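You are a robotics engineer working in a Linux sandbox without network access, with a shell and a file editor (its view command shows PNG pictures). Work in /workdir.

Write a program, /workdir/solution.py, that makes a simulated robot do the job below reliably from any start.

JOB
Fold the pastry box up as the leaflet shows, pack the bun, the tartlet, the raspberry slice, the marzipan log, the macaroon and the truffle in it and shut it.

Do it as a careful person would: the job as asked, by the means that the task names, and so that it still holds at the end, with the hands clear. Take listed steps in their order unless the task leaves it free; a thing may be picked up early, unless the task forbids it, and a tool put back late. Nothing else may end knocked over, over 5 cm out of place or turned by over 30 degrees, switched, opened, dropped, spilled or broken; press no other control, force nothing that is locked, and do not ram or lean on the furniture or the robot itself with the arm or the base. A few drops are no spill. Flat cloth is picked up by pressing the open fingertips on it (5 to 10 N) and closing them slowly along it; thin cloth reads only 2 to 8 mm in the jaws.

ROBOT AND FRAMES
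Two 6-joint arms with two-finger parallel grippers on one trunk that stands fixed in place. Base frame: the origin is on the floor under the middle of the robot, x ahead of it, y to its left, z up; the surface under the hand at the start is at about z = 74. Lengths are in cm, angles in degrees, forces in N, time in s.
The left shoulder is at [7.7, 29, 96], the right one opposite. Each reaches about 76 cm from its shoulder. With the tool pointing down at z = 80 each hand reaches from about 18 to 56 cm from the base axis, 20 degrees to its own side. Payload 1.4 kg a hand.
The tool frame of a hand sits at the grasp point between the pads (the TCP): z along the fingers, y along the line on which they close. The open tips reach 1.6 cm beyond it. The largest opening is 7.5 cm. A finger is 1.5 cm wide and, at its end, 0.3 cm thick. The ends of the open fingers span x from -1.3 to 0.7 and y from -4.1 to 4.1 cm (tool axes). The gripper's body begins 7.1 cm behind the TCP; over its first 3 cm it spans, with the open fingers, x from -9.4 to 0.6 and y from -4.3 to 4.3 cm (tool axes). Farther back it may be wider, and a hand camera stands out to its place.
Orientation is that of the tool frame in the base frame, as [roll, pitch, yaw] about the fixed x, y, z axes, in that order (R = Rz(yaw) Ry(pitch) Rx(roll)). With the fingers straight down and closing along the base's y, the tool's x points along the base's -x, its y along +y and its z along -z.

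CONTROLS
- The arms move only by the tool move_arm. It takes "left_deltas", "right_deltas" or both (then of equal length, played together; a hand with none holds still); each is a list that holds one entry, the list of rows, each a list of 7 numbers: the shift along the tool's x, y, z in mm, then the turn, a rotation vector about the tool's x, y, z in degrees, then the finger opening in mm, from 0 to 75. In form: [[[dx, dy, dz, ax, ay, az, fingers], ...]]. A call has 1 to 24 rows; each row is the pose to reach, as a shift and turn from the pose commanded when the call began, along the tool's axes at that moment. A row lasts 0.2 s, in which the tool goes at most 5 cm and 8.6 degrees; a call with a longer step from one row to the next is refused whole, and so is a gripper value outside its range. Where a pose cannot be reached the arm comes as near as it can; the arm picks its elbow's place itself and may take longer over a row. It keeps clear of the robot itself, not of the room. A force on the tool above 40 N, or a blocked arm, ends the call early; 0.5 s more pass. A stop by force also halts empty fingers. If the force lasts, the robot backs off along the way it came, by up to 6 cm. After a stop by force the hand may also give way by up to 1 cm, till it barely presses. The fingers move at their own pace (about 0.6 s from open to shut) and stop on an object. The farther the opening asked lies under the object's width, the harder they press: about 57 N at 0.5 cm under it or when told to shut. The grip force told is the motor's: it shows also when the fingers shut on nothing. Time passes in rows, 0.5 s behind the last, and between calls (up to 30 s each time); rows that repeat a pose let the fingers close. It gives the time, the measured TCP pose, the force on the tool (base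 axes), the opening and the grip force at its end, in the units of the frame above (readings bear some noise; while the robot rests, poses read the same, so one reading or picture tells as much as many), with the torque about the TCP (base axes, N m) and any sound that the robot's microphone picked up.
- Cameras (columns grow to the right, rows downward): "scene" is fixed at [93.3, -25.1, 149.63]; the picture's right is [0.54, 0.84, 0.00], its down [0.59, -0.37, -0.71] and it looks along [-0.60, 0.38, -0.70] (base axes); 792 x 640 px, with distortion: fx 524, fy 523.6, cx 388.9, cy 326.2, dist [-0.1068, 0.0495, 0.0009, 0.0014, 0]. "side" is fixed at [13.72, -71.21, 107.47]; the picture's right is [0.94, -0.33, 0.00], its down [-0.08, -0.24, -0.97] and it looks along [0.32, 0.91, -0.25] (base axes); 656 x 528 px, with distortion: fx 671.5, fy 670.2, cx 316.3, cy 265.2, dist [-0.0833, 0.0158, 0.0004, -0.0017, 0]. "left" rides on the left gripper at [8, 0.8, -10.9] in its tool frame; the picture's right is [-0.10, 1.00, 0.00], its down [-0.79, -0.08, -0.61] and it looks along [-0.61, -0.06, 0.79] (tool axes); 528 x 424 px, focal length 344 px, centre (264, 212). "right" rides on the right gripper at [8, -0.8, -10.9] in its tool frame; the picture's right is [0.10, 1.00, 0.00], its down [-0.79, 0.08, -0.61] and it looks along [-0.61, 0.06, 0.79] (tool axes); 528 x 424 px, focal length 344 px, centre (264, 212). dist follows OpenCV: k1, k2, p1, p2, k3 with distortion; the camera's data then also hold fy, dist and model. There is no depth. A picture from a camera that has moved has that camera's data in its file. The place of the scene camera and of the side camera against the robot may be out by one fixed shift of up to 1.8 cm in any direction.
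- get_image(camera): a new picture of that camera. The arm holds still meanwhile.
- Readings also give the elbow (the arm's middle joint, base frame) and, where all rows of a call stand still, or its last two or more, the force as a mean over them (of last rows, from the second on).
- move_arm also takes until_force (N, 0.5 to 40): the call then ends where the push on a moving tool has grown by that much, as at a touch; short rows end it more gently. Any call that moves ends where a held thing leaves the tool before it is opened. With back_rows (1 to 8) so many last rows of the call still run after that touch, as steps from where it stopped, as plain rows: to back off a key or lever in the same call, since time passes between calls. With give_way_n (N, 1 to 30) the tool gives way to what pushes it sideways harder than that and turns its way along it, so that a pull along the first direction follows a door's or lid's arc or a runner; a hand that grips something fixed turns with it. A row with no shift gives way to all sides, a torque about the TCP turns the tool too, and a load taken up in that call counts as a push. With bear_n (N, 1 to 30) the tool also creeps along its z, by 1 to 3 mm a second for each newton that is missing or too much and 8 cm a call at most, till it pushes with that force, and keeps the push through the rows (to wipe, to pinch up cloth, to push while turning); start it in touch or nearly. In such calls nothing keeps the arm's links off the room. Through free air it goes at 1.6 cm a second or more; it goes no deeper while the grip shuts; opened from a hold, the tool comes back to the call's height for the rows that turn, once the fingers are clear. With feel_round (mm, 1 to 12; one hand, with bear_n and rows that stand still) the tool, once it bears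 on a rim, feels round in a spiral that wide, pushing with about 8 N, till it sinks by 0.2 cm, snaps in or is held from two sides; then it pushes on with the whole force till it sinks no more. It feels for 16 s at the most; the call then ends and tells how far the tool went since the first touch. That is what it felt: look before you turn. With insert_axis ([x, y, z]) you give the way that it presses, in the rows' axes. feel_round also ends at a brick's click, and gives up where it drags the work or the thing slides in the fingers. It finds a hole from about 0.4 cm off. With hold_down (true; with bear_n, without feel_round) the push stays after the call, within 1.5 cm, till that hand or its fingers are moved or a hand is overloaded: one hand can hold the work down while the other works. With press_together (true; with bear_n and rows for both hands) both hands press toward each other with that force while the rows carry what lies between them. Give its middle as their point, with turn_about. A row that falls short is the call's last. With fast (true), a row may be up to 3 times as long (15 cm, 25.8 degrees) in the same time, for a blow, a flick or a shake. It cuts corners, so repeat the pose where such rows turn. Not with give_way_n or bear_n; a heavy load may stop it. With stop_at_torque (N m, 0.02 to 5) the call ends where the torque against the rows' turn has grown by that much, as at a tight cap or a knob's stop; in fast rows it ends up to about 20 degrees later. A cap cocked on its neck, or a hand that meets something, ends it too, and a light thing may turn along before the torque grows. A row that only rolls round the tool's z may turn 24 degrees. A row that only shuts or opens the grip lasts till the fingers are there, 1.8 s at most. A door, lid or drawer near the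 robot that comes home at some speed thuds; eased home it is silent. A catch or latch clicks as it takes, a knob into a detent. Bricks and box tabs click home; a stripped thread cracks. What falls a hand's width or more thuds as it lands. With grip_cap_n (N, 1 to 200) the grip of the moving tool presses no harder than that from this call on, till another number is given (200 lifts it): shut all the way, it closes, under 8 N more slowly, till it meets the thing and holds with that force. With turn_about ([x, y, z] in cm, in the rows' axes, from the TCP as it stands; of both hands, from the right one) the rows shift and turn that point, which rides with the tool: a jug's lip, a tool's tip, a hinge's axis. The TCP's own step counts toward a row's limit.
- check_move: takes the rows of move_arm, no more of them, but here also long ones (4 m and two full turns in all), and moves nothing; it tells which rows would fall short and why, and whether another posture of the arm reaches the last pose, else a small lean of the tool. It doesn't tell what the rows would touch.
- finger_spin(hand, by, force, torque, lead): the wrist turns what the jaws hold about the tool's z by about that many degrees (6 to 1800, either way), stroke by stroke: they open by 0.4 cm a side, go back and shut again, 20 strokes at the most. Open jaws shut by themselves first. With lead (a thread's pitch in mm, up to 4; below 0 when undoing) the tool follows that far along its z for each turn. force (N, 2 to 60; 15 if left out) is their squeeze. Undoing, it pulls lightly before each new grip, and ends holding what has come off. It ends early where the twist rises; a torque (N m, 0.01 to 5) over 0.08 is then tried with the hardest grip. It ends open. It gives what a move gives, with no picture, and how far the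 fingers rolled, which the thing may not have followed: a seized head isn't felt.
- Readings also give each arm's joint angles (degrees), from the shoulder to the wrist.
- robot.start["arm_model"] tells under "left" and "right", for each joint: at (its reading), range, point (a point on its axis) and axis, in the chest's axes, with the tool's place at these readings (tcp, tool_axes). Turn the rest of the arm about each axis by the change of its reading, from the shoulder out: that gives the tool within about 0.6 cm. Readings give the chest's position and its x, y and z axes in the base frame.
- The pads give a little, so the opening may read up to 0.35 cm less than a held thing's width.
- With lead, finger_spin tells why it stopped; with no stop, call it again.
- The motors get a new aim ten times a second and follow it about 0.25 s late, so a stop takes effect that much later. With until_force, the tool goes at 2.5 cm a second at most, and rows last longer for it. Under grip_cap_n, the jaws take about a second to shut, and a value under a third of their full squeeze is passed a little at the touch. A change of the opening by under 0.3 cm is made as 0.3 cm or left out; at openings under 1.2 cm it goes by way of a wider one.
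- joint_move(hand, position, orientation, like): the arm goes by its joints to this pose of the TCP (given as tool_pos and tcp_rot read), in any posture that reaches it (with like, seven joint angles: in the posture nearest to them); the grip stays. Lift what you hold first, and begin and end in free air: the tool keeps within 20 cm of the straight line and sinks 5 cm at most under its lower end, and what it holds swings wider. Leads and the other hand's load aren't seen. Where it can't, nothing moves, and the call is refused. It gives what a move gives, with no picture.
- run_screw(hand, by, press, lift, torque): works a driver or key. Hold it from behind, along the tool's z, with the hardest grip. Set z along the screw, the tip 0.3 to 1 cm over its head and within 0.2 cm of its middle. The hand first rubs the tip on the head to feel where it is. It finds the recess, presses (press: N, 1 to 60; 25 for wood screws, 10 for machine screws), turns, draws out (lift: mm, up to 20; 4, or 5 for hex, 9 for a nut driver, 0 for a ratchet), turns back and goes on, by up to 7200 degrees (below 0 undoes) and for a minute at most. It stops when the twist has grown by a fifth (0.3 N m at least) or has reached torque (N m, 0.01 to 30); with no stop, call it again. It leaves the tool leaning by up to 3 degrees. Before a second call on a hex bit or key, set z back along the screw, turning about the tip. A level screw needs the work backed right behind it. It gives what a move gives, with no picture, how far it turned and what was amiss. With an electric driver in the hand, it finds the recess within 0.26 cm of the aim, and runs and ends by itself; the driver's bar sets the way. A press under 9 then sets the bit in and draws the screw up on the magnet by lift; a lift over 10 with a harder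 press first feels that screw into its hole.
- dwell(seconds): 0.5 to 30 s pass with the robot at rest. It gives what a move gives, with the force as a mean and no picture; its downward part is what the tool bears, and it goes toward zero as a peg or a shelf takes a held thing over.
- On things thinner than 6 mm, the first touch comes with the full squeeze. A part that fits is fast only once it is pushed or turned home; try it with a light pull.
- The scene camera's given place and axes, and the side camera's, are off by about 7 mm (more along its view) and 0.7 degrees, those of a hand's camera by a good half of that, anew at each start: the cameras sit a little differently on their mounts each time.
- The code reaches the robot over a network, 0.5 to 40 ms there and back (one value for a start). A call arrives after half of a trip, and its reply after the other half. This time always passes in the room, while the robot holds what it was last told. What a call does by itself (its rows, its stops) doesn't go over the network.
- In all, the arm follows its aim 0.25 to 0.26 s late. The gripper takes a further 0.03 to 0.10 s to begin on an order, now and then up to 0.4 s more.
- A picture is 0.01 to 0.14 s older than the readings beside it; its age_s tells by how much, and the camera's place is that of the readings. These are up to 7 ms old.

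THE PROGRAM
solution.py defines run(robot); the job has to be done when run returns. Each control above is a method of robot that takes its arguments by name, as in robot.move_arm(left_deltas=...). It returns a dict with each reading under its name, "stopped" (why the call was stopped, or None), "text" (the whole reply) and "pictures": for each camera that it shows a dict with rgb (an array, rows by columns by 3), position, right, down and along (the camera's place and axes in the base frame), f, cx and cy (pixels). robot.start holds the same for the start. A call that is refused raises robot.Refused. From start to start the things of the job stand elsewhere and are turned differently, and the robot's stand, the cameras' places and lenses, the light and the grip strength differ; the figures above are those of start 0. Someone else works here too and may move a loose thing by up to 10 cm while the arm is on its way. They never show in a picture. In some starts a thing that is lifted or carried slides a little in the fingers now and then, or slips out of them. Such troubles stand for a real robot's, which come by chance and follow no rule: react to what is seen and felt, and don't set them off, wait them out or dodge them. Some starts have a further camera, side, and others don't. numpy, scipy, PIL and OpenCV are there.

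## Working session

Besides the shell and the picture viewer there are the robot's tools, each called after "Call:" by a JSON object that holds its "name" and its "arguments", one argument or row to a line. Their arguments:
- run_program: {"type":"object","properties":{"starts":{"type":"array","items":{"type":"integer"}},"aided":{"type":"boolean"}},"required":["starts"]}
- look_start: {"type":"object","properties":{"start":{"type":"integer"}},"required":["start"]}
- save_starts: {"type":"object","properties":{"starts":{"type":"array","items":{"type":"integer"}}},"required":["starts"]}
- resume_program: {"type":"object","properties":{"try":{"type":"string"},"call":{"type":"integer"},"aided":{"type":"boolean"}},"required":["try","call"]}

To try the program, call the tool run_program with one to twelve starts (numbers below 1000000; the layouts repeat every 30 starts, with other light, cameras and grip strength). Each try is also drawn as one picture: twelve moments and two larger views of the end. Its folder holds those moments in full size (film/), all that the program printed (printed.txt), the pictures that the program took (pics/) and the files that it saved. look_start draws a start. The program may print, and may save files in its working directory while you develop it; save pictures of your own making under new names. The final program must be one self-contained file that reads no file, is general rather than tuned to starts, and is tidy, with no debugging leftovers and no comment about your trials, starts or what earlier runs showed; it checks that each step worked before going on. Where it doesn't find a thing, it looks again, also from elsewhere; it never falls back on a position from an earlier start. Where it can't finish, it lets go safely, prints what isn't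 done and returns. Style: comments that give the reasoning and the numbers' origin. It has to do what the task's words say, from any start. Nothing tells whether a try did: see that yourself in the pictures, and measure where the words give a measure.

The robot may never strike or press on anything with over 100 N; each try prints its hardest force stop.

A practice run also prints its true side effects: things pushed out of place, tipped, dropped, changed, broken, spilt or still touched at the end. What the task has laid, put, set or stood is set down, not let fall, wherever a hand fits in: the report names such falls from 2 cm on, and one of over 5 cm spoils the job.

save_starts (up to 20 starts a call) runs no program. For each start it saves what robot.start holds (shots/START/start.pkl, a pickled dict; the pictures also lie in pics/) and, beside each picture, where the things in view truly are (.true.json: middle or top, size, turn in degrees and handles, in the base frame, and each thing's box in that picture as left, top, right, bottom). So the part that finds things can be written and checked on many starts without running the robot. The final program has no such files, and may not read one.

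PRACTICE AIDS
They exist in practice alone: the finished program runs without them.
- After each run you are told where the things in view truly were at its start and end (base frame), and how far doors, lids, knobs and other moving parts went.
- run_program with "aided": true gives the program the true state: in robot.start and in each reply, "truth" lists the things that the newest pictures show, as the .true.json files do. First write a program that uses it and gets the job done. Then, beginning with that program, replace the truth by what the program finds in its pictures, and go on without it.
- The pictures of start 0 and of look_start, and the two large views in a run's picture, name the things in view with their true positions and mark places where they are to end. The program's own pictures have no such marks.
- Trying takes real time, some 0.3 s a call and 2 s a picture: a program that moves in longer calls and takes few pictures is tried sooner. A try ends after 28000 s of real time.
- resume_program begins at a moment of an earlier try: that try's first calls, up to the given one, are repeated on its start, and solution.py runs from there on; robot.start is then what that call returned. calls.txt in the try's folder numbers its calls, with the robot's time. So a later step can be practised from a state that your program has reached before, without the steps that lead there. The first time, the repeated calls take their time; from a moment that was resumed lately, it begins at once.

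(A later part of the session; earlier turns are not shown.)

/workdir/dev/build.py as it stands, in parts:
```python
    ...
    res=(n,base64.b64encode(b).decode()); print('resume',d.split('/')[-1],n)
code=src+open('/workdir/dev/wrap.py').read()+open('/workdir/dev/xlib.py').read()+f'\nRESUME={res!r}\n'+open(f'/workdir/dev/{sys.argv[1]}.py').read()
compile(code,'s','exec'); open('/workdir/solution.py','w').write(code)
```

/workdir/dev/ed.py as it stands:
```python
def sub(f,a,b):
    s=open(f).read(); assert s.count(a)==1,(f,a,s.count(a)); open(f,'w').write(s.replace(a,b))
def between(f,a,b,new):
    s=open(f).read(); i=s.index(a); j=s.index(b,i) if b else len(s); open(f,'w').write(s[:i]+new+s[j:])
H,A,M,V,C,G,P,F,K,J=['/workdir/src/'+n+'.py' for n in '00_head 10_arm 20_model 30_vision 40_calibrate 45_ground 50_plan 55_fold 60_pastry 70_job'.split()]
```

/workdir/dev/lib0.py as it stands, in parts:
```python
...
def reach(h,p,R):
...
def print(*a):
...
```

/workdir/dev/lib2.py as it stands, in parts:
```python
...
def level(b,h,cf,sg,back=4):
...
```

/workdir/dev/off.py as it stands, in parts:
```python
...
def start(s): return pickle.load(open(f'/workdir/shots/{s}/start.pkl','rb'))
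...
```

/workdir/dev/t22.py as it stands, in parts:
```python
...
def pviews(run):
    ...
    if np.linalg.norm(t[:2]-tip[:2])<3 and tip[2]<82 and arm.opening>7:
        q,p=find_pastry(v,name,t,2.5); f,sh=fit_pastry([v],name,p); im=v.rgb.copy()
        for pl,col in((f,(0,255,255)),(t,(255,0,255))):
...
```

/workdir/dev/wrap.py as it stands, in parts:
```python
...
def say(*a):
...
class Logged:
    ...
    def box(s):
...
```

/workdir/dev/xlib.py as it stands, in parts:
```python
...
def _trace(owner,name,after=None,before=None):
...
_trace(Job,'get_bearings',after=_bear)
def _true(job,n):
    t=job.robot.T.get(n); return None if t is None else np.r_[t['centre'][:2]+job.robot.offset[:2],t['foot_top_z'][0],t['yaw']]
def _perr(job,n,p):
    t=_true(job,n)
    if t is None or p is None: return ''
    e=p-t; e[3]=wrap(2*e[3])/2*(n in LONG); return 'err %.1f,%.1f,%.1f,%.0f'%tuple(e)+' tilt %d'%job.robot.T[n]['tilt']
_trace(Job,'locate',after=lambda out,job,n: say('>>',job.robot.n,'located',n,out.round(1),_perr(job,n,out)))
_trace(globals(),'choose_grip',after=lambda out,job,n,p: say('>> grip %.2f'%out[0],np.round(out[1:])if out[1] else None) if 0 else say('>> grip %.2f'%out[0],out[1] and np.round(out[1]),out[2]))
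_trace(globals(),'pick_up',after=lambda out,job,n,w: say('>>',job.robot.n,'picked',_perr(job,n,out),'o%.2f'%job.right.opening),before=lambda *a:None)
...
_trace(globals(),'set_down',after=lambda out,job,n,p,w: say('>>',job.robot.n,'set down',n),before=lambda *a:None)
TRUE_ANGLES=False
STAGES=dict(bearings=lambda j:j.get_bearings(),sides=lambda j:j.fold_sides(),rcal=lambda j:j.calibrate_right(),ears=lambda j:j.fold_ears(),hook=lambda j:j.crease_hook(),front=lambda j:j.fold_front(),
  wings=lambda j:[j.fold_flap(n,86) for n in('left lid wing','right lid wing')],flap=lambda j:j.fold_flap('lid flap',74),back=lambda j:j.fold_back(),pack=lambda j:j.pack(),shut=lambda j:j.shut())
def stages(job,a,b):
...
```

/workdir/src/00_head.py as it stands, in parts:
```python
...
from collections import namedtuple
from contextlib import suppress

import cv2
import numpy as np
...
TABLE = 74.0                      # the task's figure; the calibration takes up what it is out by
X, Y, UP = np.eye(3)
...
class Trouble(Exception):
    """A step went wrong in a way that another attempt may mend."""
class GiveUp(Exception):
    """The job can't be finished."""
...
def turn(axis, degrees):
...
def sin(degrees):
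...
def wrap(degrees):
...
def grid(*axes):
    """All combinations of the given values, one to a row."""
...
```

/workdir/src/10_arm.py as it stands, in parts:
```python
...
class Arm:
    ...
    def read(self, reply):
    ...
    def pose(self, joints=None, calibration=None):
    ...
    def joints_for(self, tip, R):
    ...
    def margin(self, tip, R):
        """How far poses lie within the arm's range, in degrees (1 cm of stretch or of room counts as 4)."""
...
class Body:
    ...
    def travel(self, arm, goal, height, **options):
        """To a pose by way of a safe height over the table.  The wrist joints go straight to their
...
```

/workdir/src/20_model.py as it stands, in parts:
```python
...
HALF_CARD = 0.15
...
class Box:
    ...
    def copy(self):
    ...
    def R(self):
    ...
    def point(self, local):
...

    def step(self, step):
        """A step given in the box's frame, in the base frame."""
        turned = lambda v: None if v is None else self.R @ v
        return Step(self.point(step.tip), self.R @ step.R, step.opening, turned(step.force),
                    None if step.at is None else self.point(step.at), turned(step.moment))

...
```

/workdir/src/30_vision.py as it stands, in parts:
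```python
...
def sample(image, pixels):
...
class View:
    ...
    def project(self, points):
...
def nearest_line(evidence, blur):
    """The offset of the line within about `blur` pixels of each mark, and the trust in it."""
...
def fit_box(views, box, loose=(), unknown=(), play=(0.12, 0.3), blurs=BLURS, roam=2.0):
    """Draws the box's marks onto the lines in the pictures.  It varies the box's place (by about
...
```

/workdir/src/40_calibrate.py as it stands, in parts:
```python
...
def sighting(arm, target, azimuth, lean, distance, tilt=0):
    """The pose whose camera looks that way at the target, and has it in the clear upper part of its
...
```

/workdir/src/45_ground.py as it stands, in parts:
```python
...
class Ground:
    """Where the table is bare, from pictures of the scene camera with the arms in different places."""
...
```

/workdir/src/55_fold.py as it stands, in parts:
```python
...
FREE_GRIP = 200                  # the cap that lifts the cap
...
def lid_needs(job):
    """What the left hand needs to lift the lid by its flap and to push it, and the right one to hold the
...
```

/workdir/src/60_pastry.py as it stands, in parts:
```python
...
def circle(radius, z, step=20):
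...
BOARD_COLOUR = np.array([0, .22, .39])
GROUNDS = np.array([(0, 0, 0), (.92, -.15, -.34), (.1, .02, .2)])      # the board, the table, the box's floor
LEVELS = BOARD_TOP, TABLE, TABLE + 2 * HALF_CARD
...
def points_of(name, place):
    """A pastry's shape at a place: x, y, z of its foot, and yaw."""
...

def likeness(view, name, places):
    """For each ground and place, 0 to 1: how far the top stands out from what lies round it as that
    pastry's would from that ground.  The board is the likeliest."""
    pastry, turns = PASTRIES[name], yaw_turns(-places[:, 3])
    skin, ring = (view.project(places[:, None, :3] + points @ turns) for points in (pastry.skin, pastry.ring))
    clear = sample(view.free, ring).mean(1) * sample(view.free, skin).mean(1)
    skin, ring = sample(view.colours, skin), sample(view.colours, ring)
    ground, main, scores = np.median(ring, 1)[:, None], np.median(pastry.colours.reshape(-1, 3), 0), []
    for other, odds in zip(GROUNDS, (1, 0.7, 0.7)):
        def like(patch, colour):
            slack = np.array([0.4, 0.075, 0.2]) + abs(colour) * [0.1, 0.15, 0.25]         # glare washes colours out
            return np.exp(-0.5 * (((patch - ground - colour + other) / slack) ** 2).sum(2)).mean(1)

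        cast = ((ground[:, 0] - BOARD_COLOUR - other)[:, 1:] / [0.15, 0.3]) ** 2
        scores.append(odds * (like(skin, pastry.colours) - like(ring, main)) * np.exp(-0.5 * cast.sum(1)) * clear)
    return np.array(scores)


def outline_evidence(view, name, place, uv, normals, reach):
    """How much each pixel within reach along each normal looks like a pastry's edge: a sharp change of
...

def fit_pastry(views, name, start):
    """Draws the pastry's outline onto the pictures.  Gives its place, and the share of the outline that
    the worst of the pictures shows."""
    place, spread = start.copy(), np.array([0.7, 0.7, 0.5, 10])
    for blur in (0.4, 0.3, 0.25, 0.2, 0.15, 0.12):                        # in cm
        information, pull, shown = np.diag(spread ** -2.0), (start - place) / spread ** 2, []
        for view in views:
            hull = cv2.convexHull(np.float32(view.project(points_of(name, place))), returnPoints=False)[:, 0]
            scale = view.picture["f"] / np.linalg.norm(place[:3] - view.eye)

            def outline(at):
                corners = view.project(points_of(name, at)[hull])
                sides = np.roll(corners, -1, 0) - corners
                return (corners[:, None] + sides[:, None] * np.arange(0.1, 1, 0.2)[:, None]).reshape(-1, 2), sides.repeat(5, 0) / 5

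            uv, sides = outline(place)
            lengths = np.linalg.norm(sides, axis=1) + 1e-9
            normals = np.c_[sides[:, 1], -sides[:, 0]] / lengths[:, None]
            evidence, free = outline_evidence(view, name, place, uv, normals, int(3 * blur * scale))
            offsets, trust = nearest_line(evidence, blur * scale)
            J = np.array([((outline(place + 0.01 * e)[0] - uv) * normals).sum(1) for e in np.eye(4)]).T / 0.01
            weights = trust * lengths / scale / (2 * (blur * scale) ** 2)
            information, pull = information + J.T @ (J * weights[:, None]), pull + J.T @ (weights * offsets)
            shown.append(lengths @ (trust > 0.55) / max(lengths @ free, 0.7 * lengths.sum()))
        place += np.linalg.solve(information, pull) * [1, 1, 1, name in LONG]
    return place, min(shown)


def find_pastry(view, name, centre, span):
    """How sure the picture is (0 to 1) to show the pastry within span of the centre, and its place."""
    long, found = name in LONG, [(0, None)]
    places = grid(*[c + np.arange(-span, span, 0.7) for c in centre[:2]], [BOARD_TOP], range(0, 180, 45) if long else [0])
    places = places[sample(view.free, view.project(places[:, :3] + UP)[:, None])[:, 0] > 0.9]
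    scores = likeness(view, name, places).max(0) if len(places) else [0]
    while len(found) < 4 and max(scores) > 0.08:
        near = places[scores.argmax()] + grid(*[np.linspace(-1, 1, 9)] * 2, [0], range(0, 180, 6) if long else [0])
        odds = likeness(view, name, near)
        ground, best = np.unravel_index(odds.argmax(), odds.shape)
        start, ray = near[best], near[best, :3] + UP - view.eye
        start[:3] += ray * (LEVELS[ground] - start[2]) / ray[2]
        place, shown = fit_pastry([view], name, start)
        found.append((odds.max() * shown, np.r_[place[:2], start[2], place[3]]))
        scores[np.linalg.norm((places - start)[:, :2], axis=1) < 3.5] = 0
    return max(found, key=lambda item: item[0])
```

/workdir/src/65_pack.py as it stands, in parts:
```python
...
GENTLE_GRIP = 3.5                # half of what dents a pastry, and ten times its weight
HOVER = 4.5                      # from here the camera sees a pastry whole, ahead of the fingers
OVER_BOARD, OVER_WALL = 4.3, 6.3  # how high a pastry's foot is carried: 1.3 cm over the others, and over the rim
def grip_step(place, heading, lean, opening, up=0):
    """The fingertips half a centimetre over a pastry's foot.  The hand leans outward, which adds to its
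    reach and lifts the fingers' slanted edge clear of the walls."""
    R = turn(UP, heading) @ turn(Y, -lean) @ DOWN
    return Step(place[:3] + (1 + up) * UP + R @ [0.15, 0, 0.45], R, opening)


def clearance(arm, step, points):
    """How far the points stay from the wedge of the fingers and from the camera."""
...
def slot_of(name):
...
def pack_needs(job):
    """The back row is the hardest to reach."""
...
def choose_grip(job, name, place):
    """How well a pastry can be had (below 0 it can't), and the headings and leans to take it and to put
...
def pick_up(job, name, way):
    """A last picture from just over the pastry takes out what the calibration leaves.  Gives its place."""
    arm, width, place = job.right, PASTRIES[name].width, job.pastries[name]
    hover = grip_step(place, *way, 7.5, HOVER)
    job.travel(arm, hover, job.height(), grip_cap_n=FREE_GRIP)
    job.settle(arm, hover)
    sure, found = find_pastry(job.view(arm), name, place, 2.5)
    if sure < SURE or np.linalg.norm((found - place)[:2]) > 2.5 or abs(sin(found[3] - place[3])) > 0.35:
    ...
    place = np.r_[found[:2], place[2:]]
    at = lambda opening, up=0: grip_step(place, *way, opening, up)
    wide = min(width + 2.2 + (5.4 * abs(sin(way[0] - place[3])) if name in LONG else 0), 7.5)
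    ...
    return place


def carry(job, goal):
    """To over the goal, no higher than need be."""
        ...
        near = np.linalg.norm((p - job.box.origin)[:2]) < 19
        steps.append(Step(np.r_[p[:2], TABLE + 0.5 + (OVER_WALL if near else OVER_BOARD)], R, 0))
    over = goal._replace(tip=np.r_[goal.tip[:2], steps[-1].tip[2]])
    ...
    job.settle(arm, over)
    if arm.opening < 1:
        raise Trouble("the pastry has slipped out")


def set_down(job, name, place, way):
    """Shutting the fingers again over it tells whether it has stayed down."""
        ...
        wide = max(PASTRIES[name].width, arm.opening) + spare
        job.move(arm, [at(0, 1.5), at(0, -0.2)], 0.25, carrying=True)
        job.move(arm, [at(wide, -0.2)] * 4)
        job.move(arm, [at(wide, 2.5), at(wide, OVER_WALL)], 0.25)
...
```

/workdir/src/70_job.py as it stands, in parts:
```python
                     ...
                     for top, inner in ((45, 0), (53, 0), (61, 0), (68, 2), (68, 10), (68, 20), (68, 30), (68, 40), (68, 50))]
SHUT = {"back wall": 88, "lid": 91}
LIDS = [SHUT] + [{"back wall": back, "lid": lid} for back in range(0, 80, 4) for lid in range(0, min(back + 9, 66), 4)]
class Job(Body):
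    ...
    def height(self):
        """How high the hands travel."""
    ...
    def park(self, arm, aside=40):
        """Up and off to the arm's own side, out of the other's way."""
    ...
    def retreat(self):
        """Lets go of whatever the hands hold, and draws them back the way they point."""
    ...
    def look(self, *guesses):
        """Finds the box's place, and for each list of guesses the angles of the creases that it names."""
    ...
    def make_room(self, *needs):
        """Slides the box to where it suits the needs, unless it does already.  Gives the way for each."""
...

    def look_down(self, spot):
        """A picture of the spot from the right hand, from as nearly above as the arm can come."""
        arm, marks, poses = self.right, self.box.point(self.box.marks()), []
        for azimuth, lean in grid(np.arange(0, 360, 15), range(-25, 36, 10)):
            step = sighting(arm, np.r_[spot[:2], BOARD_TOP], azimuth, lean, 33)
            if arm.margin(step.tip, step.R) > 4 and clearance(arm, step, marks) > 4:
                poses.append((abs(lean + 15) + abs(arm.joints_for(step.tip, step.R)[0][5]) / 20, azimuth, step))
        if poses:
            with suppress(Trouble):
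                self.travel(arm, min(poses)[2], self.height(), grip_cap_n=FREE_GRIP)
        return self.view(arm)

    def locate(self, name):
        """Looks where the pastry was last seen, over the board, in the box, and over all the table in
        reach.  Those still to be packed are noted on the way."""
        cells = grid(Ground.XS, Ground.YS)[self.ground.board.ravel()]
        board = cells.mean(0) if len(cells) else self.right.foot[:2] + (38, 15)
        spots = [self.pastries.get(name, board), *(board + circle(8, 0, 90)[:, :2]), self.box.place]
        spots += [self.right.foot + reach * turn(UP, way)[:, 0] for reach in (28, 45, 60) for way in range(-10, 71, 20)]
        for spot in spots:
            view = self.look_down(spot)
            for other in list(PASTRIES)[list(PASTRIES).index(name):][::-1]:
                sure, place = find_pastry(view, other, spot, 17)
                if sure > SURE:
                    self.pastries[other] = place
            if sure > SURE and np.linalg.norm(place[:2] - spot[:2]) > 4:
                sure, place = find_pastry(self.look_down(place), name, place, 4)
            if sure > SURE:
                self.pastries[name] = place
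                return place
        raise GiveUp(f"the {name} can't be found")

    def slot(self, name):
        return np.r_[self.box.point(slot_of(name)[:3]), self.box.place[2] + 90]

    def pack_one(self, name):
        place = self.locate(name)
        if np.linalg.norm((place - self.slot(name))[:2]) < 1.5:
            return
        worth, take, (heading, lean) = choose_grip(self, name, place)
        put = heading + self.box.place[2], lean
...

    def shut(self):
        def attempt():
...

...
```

View /tmp/m.png

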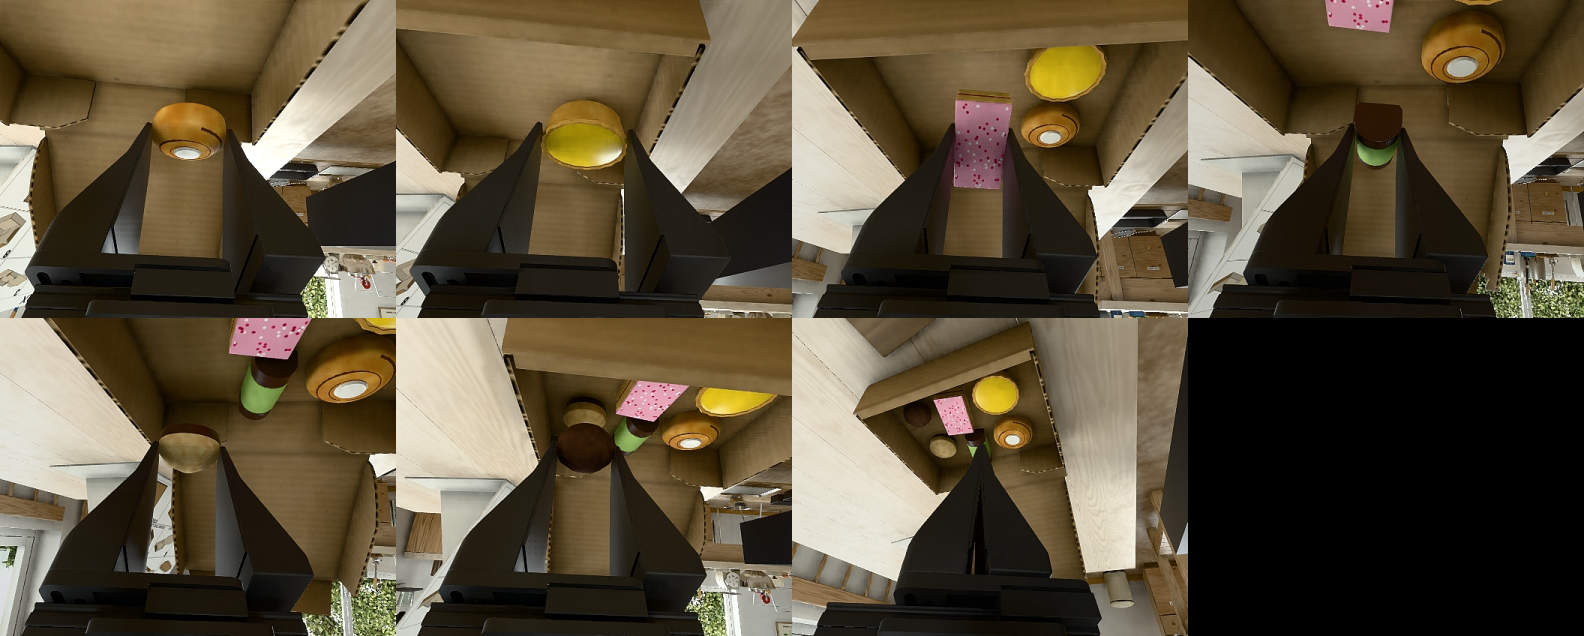

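```bash
cd /workdir; cat > dev/t24.py <<'E'
exec(open('/workdir/dev/t22.py').read().split("if __name__")[0])
for n,c,v,b,arm,T in pviews(sys.argv[1]):
    if n in map(int,sys.argv[2:]):
        for name in PASTRIES:
            t=np.r_[T[name]['centre'][:2],T[name]['foot_top_z'][0],T[name]['yaw']]; t0=time.time(); q,p=find_pastry(v,name,b.place,10); dt=time.time()-t0
            p0=t+[.45,.1,0,0]; P_=PASTRIES[name]; R=turn(UP,p0[3]); sk=sample(v.colours,v.project(p0[:3]+P_.skin@R.T)[None])[0]; rg=np.median(sample(v.colours,v.project(p0[:3]+P_.ring@R.T)[None])[0],0)
            print(n,name[:7],'%.2f'%q,None if p is None else (p-t).round(1),'ground',rg-BOARD_COLOUR,'needs',np.median(P_.colours.reshape(-1,3),0)-np.median(sk-rg,0),likeness(v,name,p0[None])[:,0],'%.2f'%fit_pastry([v],name,p0)[1],'%.1fs'%dt)
E
python dev/t24.py 072 830
```

```text
830 bun 0.03 [ -3.6 -11.3   0.5 -36. ] ground [3.42 0.08 0.71] needs [-0.69  0.08  0.56] [ 0. -0. -0.] 0.96 0.0s
830 tartlet 0.22 [  0.1   0.1   0.5 -45. ] ground [3.99 0.04 0.36] needs [-0.24  0.05  0.07] [ 0.26 -0.    0.29] 0.80 0.0s
830 raspber 0.37 [  0.5   0.    0.  178.6] ground [3.58 0.06 0.44] needs [-0.68  0.05  0.38] [ 0.04 -0.    0.09] 0.88 0.0s
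830 marzipa 0.05 [  3.1  -7.6   0.5 226.7] ground [3.54 0.03 0.39] needs [ 0.74 -0.3   0.72] [ 0. -0.  0.] 0.31 0.1s
830 macaroo 0.21 [  0.2  -0.2   0.  -31. ] ground [3.28 0.08 0.74] needs [-0.34  0.05  0.51] [-0. -0.  0.] 0.77 0.0s
830 truffle 0.33 [ -0.1  -0.3   0.5 -74. ] ground [3.88 0.01 0.28] needs [-0.14  0.01  0.12] [0.3  0.   0.29] 0.99 0.0s
```

```bash
cd /workdir; python - <<'E'
exec(open('/workdir/dev/ed.py').read())
PK='/workdir/src/65_pack.py'
# ---- vision
between(K,"GROUNDS = ","SURE = ",'''# What a pastry may lie on: the board, the table, the box's floor in the light and in the shade of a wall.
GROUNDS = np.array([(0, 0, 0), (.92, -.15, -.34), (-.1, .03, .15), (-.6, .07, .48)])
LEVELS = np.array([BOARD_TOP, TABLE, TABLE + 2 * HALF_CARD, TABLE + 2 * HALF_CARD])
''')
sub(K,"def likeness(view, name, places):","def likeness(view, name, places, box):")
sub(K,"    for other, odds in zip(GROUNDS, (1, 0.7, 0.7)):\n","    boxed = box.holds(places[:, :3])\n    for other, odds in zip(GROUNDS, (~boxed, 0.7 * ~boxed, boxed, boxed)):\n")
sub(M,"    def step(self, step):",'''    def holds(self, points, half=(9.15, 8.15)):
        """Whether points lie over the base."""
        return (abs((points - self.origin) @ self.R)[..., :2] < half).all(-1)

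    def step(self, step):''')
between(K,"def find_pastry",None,'''def at_level(view, place, level):
    """One picture tells the line of sight well and the range poorly, so the range is taken from the level."""
    ray = place[:3] + UP - view.eye
    return np.r_[place[:3] + ray * (level - place[2]) / ray[2], place[3]]


def find_pastry(view, name, centre, span, box):
    """How sure the picture is (0 to 1) to show the pastry within span of the centre, and its place."""
    long, found = name in LONG, [(0, None)]
    places = grid(*[c + np.arange(-span, span, 0.7) for c in centre[:2]], [BOARD_TOP], range(0, 180, 45) if long else [0])
    places = places[sample(view.free, view.project(places[:, :3] + UP)[:, None])[:, 0] > 0.9]
    scores = likeness(view, name, places, box).max(0) if len(places) else [0]
    while len(found) < 4 and max(scores) > 0.08:
        near = places[scores.argmax()] + grid(*[np.linspace(-1, 1, 9)] * 2, [0], range(0, 180, 6) if long else [0])
        odds = likeness(view, name, near, box)
        ground, best = np.unravel_index(odds.argmax(), odds.shape)
        place, shown = fit_pastry(view, name, at_level(view, near[best], LEVELS[ground]))
        found.append((odds.max() * shown, at_level(view, place, LEVELS[ground])))
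        scores[np.linalg.norm((places - near[best])[:, :2], axis=1) < 3.5] = 0
    return max(found, key=lambda item: item[0])


''')
between(K,"def fit_pastry","def at_level",'''def fit_pastry(view, name, start):
    """Draws the pastry's outline onto the picture.  Gives its place, and the share of the outline that shows."""
    place, spread = start.copy(), np.array([0.7, 0.7, 0.5, 10])
    scale = view.picture["f"] / np.linalg.norm(place[:3] - view.eye)
    for blur in np.array([0.4, 0.3, 0.25, 0.2, 0.15, 0.12]) * scale:
        hull = cv2.convexHull(np.float32(view.project(points_of(name, place))), returnPoints=False)[:, 0]

        def outline(at):
            corners = view.project(points_of(name, at)[hull])
            sides = np.roll(corners, -1, 0) - corners
            return (corners[:, None] + sides[:, None] * np.arange(0.1, 1, 0.2)[:, None]).reshape(-1, 2), sides.repeat(5, 0) / 5

        uv, sides = outline(place)
        lengths = np.linalg.norm(sides, axis=1) + 1e-9
        normals = np.c_[sides[:, 1], -sides[:, 0]] / lengths[:, None]
        evidence, free = outline_evidence(view, name, place, uv, normals, int(3 * blur))
        offsets, trust = nearest_line(evidence, blur)
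        J = np.array([((outline(place + 0.01 * e)[0] - uv) * normals).sum(1) for e in np.eye(4)]).T / 0.01
        weights = trust * lengths / scale / (2 * blur ** 2)
        place += np.linalg.solve(np.diag(spread ** -2.0) + J.T @ (J * weights[:, None]),
                                 (start - place) / spread ** 2 + J.T @ (weights * offsets)) * [1, 1, 1, name in LONG]
    return place, lengths @ (trust > 0.55) / max(lengths @ free, 0.7 * lengths.sum())


''')
# ---- picking
sub(PK,'''    """The fingertips half a centimetre over a pastry's foot.  The hand''','''    """The fingertips just over a pastry's foot; friction keeps them 0.3 cm higher.  The hand''')
sub(PK,'''The hand leans outward, which adds to its
    reach and lifts''','''The hand leans outward,
    which adds to its reach and lifts''')
sub(PK,"(1 + up) * UP","(0.75 + up) * UP")
sub(PK,"HOVER = 4.5 ","HOVER = 4.7 ")
between(PK,"    sure, found = find_pastry(job.view(arm)","    at = lambda opening, up=0",'''    view = job.view(arm)
    sure, found = find_pastry(view, name, place, 2.5, job.box)
    if sure < 0.6 * SURE or abs(sin(found[3] - place[3])) > 0.5:
        raise Trouble(f"the {name} has been moved")
    # The view is slanted, so along it an error in the hand's height shows as a shift: half of that is believed.
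    shift, ahead = at_level(view, found, place[2])[:3] - place[:3], turn(UP, way[0])[:, 0]
    shift -= np.clip(shift @ ahead / 2, -0.6, 0.6) * ahead
    place = np.r_[place[:3] + shift, found[3]]
''')
sub(PK,"np.r_[p[:2], TABLE + 0.5 + (OVER_WALL","np.r_[p[:2], TABLE + 0.4 + (OVER_WALL")
sub(PK,"[at(0, 1.5), at(0, -0.2)]","[at(0, 1.7), at(0, -0.1)]"); sub(PK,"[at(wide, -0.2)] * 4","[at(wide, -0.1)] * 4")
sub(PK,"    if arm.opening < 1:\n        raise Trouble(\"the pastry has slipped out\")","    if arm.opening < EMPTY:\n        raise Trouble(\"the pastry has slipped out\")")
sub(PK,"        if arm.opening < 1:\n            break","        if arm.opening < EMPTY:\n            break")
sub(PK,"HOVER = 4.7 ","EMPTY = 1                        # fingers that read less than this hold no pastry\nHOVER = 4.7 ")
between(J,"    def look_down(self","    def shut(self)",'''    def look_down(self, spot):
        """A picture of the spot between the right hand's open fingers, from as nearly above as the arm can come."""
        arm, marks, poses = self.right, self.box.point(self.box.marks()), []
        for azimuth, lean in grid(np.arange(0, 360, 15), range(-25, 36, 10)):
            step = sighting(arm, np.r_[spot[:2], BOARD_TOP], azimuth, lean, 33)._replace(opening=7.5)
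            if arm.margin(step.tip, step.R) > 4 and clearance(arm, step, marks) > 4:
                poses.append((abs(lean + 15) + abs(arm.joints_for(step.tip, step.R)[0][5]) / 20, step))
        if poses:
            with suppress(Trouble):
                self.travel(arm, min(poses, key=lambda pose: pose[0])[1], self.height(), grip_cap_n=FREE_GRIP)
        return self.view(arm)

    def locate(self, name, everywhere):
        """Looks where the pastry was last seen and over the board, and then in the box and over all the
        table in reach.  Those that are still to be packed are noted on the way."""
        cells = grid(Ground.XS, Ground.YS)[self.ground.board.ravel()]
        board = cells.mean(0) if len(cells) else self.right.foot[:2] + (38, 15)
        spots = [self.pastries[name], board] if name in self.pastries else [board]
        if everywhere:
            spots += [*(board + circle(8, 0, 90)[:, :2]), self.box.place]
            spots += [self.right.foot + reach * turn(UP, way)[:, 0] for reach in (28, 45, 60) for way in range(-10, 71, 20)]
        for spot in spots:
            view = self.look_down(spot)
            for other in list(PASTRIES)[list(PASTRIES).index(name) + 1:]:
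                sure, place = find_pastry(view, other, board, 20, self.box)
                if sure > 2 * SURE:
                    self.pastries[other] = place
            sure, place = find_pastry(view, name, spot, 17, self.box)
            if sure > SURE and np.linalg.norm(place[:2] - spot[:2]) > 4:
                sure, place = find_pastry(self.look_down(place), name, place, 4, self.box)
            if sure > SURE:
                self.pastries[name] = place
                return place

    def slot(self, name):
        return np.r_[self.box.point(slot_of(name)[:3]), self.box.place[2] + 90]

    def box_has_stayed(self):
        """The scene camera tells this best; the hand's stands in where an arm is in its way."""
        for arm in (None, self.right):
            fit = fit_box([self.view(arm)], self.box, play=(0.01, 0.01))
            if fit.support > 0.6 and fit.count > 50:
                return np.linalg.norm((fit.box.place - self.box.place) * [1, 1, 0.1]) < 1
        return False

    def transfer(self, name, take, put):
        """If the box has been moved meanwhile, the pastry goes back to where it was."""
        place, slot, put = pick_up(self, name, take), self.slot(name), (put[0] + self.box.place[2], put[1])
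        trusted, self.checked = self.checked, False
        try:
            carry(self, grip_step(slot, *put, 0))
            if trusted or self.box_has_stayed():
                return set_down(self, name, slot, put)
        except Trouble:
            if self.right.opening < EMPTY:
                self.pastries[name] = np.r_[self.right.pose()[0][:2], place[2:]]
                raise
        carry(self, grip_step(place, *take, 0))
        set_down(self, name, place, take)
        before = self.box.place
        self.look()
        self.checked = np.linalg.norm((self.box.place - before)[:2]) < 0.7
        raise Trouble("the way into the box wasn't clear")

    def pack(self, name):
        """The walls' shade can hide a pastry.  So one that the fingers have left on the box's floor counts
        as packed unless it is seen elsewhere."""
        placed = False
        for _ in range(7):
            if not placed:
                self.make_room(*lid_needs(self), *pack_needs(self))
                self.park(self.left)
            place = self.locate(name, everywhere=not placed)
            if place is None:
                if placed:
                    return
                raise GiveUp(f"the {name} can't be found")
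            inside = self.box.holds(place[:3])
            if inside and (placed or np.linalg.norm((place - self.slot(name))[:2]) < 1.5):
                return
            worth, take, put = choose_grip(self, name, place)
            if inside and worth < 0.2:
                return
            if take is None:
                raise GiveUp(f"the {name} is out of reach")
            try:
                placed = False
                self.transfer(name, take, put)
                placed = True
            except Trouble:
                self.retreat()
        raise GiveUp(f"the {name} won't go into the box")

''')
X_='/workdir/dev/xlib.py'
sub(X_,"pack=lambda j:j.pack(),","pack=lambda j:[j.pack(n) for n in PASTRIES],")
between(X_,"_trace(Job,'locate'","TRUE_ANGLES=False",'''_trace(Job,'locate',after=lambda out,job,n,**k: say('>> P',job.robot.n,n[:3],'?' if out is None else ('in ' if job.box.holds(out[:3]) else '')+_perr(job,n,out)))
_trace(globals(),'choose_grip',after=lambda out,job,n,p: say('>> grip %.2f'%out[0],out[1] and np.round(out[1]),out[2]) or out[0]<.6 and say('>> P grip%.1f'%out[0]))
_trace(globals(),'pick_up',after=lambda out,job,n,w: say('>> P pick',_perr(job,n,out),'o%.1f'%job.right.opening),before=lambda *a:None)
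_trace(globals(),'carry',before=lambda *a:None)
_trace(globals(),'set_down',before=lambda *a:None)
_trace(Job,'box_has_stayed',after=lambda out,job: out or say('>> P BOX MOVED'))
''')
between(X_,"def _true(","_trace(Job,'locate'",'''def _true(job,n):
    t=job.robot.T.get(n); return None if t is None else np.r_[t['centre'][:2]+job.robot.offset[:2],t['foot_top_z'][0],t['yaw']]
def _perr(job,n,p):
    t=_true(job,n)
    if t is None or p is None: return ''
    e=p-t; e[3]=wrap(2*e[3])/2*(n in LONG); k=job.robot.T[n]['tilt']
    return ('e%.1f,%.1f'%tuple(e[:2]) if abs(e[:2]).max()>.65 else '')+(' z%.1f'%e[2] if abs(e[2])>.25 else '')+(' a%.0f'%e[3] if abs(e[3])>10 else '')+(' tilt%d'%k if k>5 else '')
''')
E
cat > src/80_run.py <<'E'
def run(robot):
    job = Job(robot)
    steps = [("find the blank", job.get_bearings), ("fold the sides", job.fold_sides),
             ("calibrate the right arm", job.calibrate_right), ("fold the ears", job.fold_ears),
             ("crease the inner wall", job.crease_hook), ("lock the front wall", job.fold_front),
             *((f"fold the {name}", partial(job.fold_flap, name, least)) for name, least in LID_FOLDS.items()),
             ("fold the back wall", job.fold_back),
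             *((f"pack the {name}", partial(job.pack, name)) for name in PASTRIES), ("shut the box", job.shut)]
    # Each step goes by what it sees, so after a mishap it can simply begin again.
    mishaps = 0
    while steps:
        try:
            steps[0][1]()
            steps.pop(0)
        except (Trouble, GiveUp) as reason:
            job.retreat()
            mishaps += 1
            if isinstance(reason, GiveUp) or mishaps > 6:
                print(f"Stopped: {reason}.  Not done: {', '.join(what for what, _ in steps)}.")
                break
    else:
        print("The box is folded, packed and shut.")
    for arm in (job.right, job.left):
        with suppress(Trouble):
            job.park(arm)
E
python - <<'E'
exec(open('/workdir/dev/ed.py').read())
sub(H,"from contextlib import suppress\n","from contextlib import suppress\nfrom functools import partial\n")
sub(J,'SHUT = {"back wall"','''# The wings must stand square to pass inside the side walls; the lid's flap gets a finger's help.
LID_FOLDS = {"left lid wing": 86, "right lid wing": 86, "lid flap": 74}
SHUT = {"back wall"''')
s=open(J).read().rstrip('\n')+'\n\n\n'; open(J,'w').write(s)
E
sed -i 's/find_pastry(v,name,b.place,10)/find_pastry(v,name,b.place,10,b)/; s/likeness(v,name,p0\[None\])/likeness(v,name,p0[None],b)/; s/fit_pastry(\[v\]/fit_pastry(v/' dev/t24.py; python dev/t24.py 072 830; sed -i 's/find_pastry(v,name,t,2.5)/find_pastry(v,name,t,2.5,b)/; s/fit_pastry(\[v\]/fit_pastry(v/' dev/t22.py; python dev/t22.py 072; python dev/build.py x3
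```

```text
830 bun 0.35 [  0.3  -0.    0.  -36. ] ground [3.42 0.08 0.71] needs [-0.69  0.08  0.56] [ 0.   -0.    0.01  0.32] 0.96 0.1s
830 tartlet 0.56 [  0.4   0.1   0.  -45. ] ground [3.99 0.04 0.36] needs [-0.24  0.05  0.07] [ 0.   -0.    0.5   0.36] 0.80 0.0s
830 raspber 0.70 [  0.5   0.1   0.  178.2] ground [3.58 0.06 0.44] needs [-0.68  0.05  0.38] [ 0.   -0.    0.2   0.78] 0.88 0.1s
830 marzipa 0.09 [  3.   -9.3   0.  137.2] ground [3.54 0.03 0.39] needs [ 0.74 -0.3   0.72] [ 0. -0.  0.  0.] 0.31 0.1s
830 macaroo 0.38 [  0.4  -0.1   0.  -31. ] ground [3.28 0.08 0.74] needs [-0.34  0.05  0.51] [-0.   -0.    0.01  0.31] 0.77 0.0s
830 truffle 0.42 [  0.3   0.    0.  -74. ] ground [3.88 0.01 0.28] needs [-0.14  0.01  0.12] [0.   0.   0.46 0.15] 0.98 0.1s
717 bun 0.51 [ 0.   -0.18] [-0.1  -0.37  0.15 -8.  ] 0.95
735 tartlet 0.42 [ 0.01 -0.16] [ 0.04 -0.15  0.02 -8.  ] 0.92
751 raspberry slice 0.85 [-0.2  -0.18] [-0.25 -0.19  0.11 -0.08] 1.00
769 marzipan log 0.25 [-0.44 -0.54] [ -0.41  -0.52  -0.04 181.97] 0.96
786 macaroon 0.23 [-0.54 -0.55] [-0.26 -0.21 -0.24 -8.  ] 0.98
799 macaroon 0.22 [-0.49 -0.38] [-0.21 -0.03 -0.29 -6.  ] 0.98
816 truffle 0.21 [0.51 0.15] [ 0.21  0.03 -0.55 -8.  ] 0.85
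```

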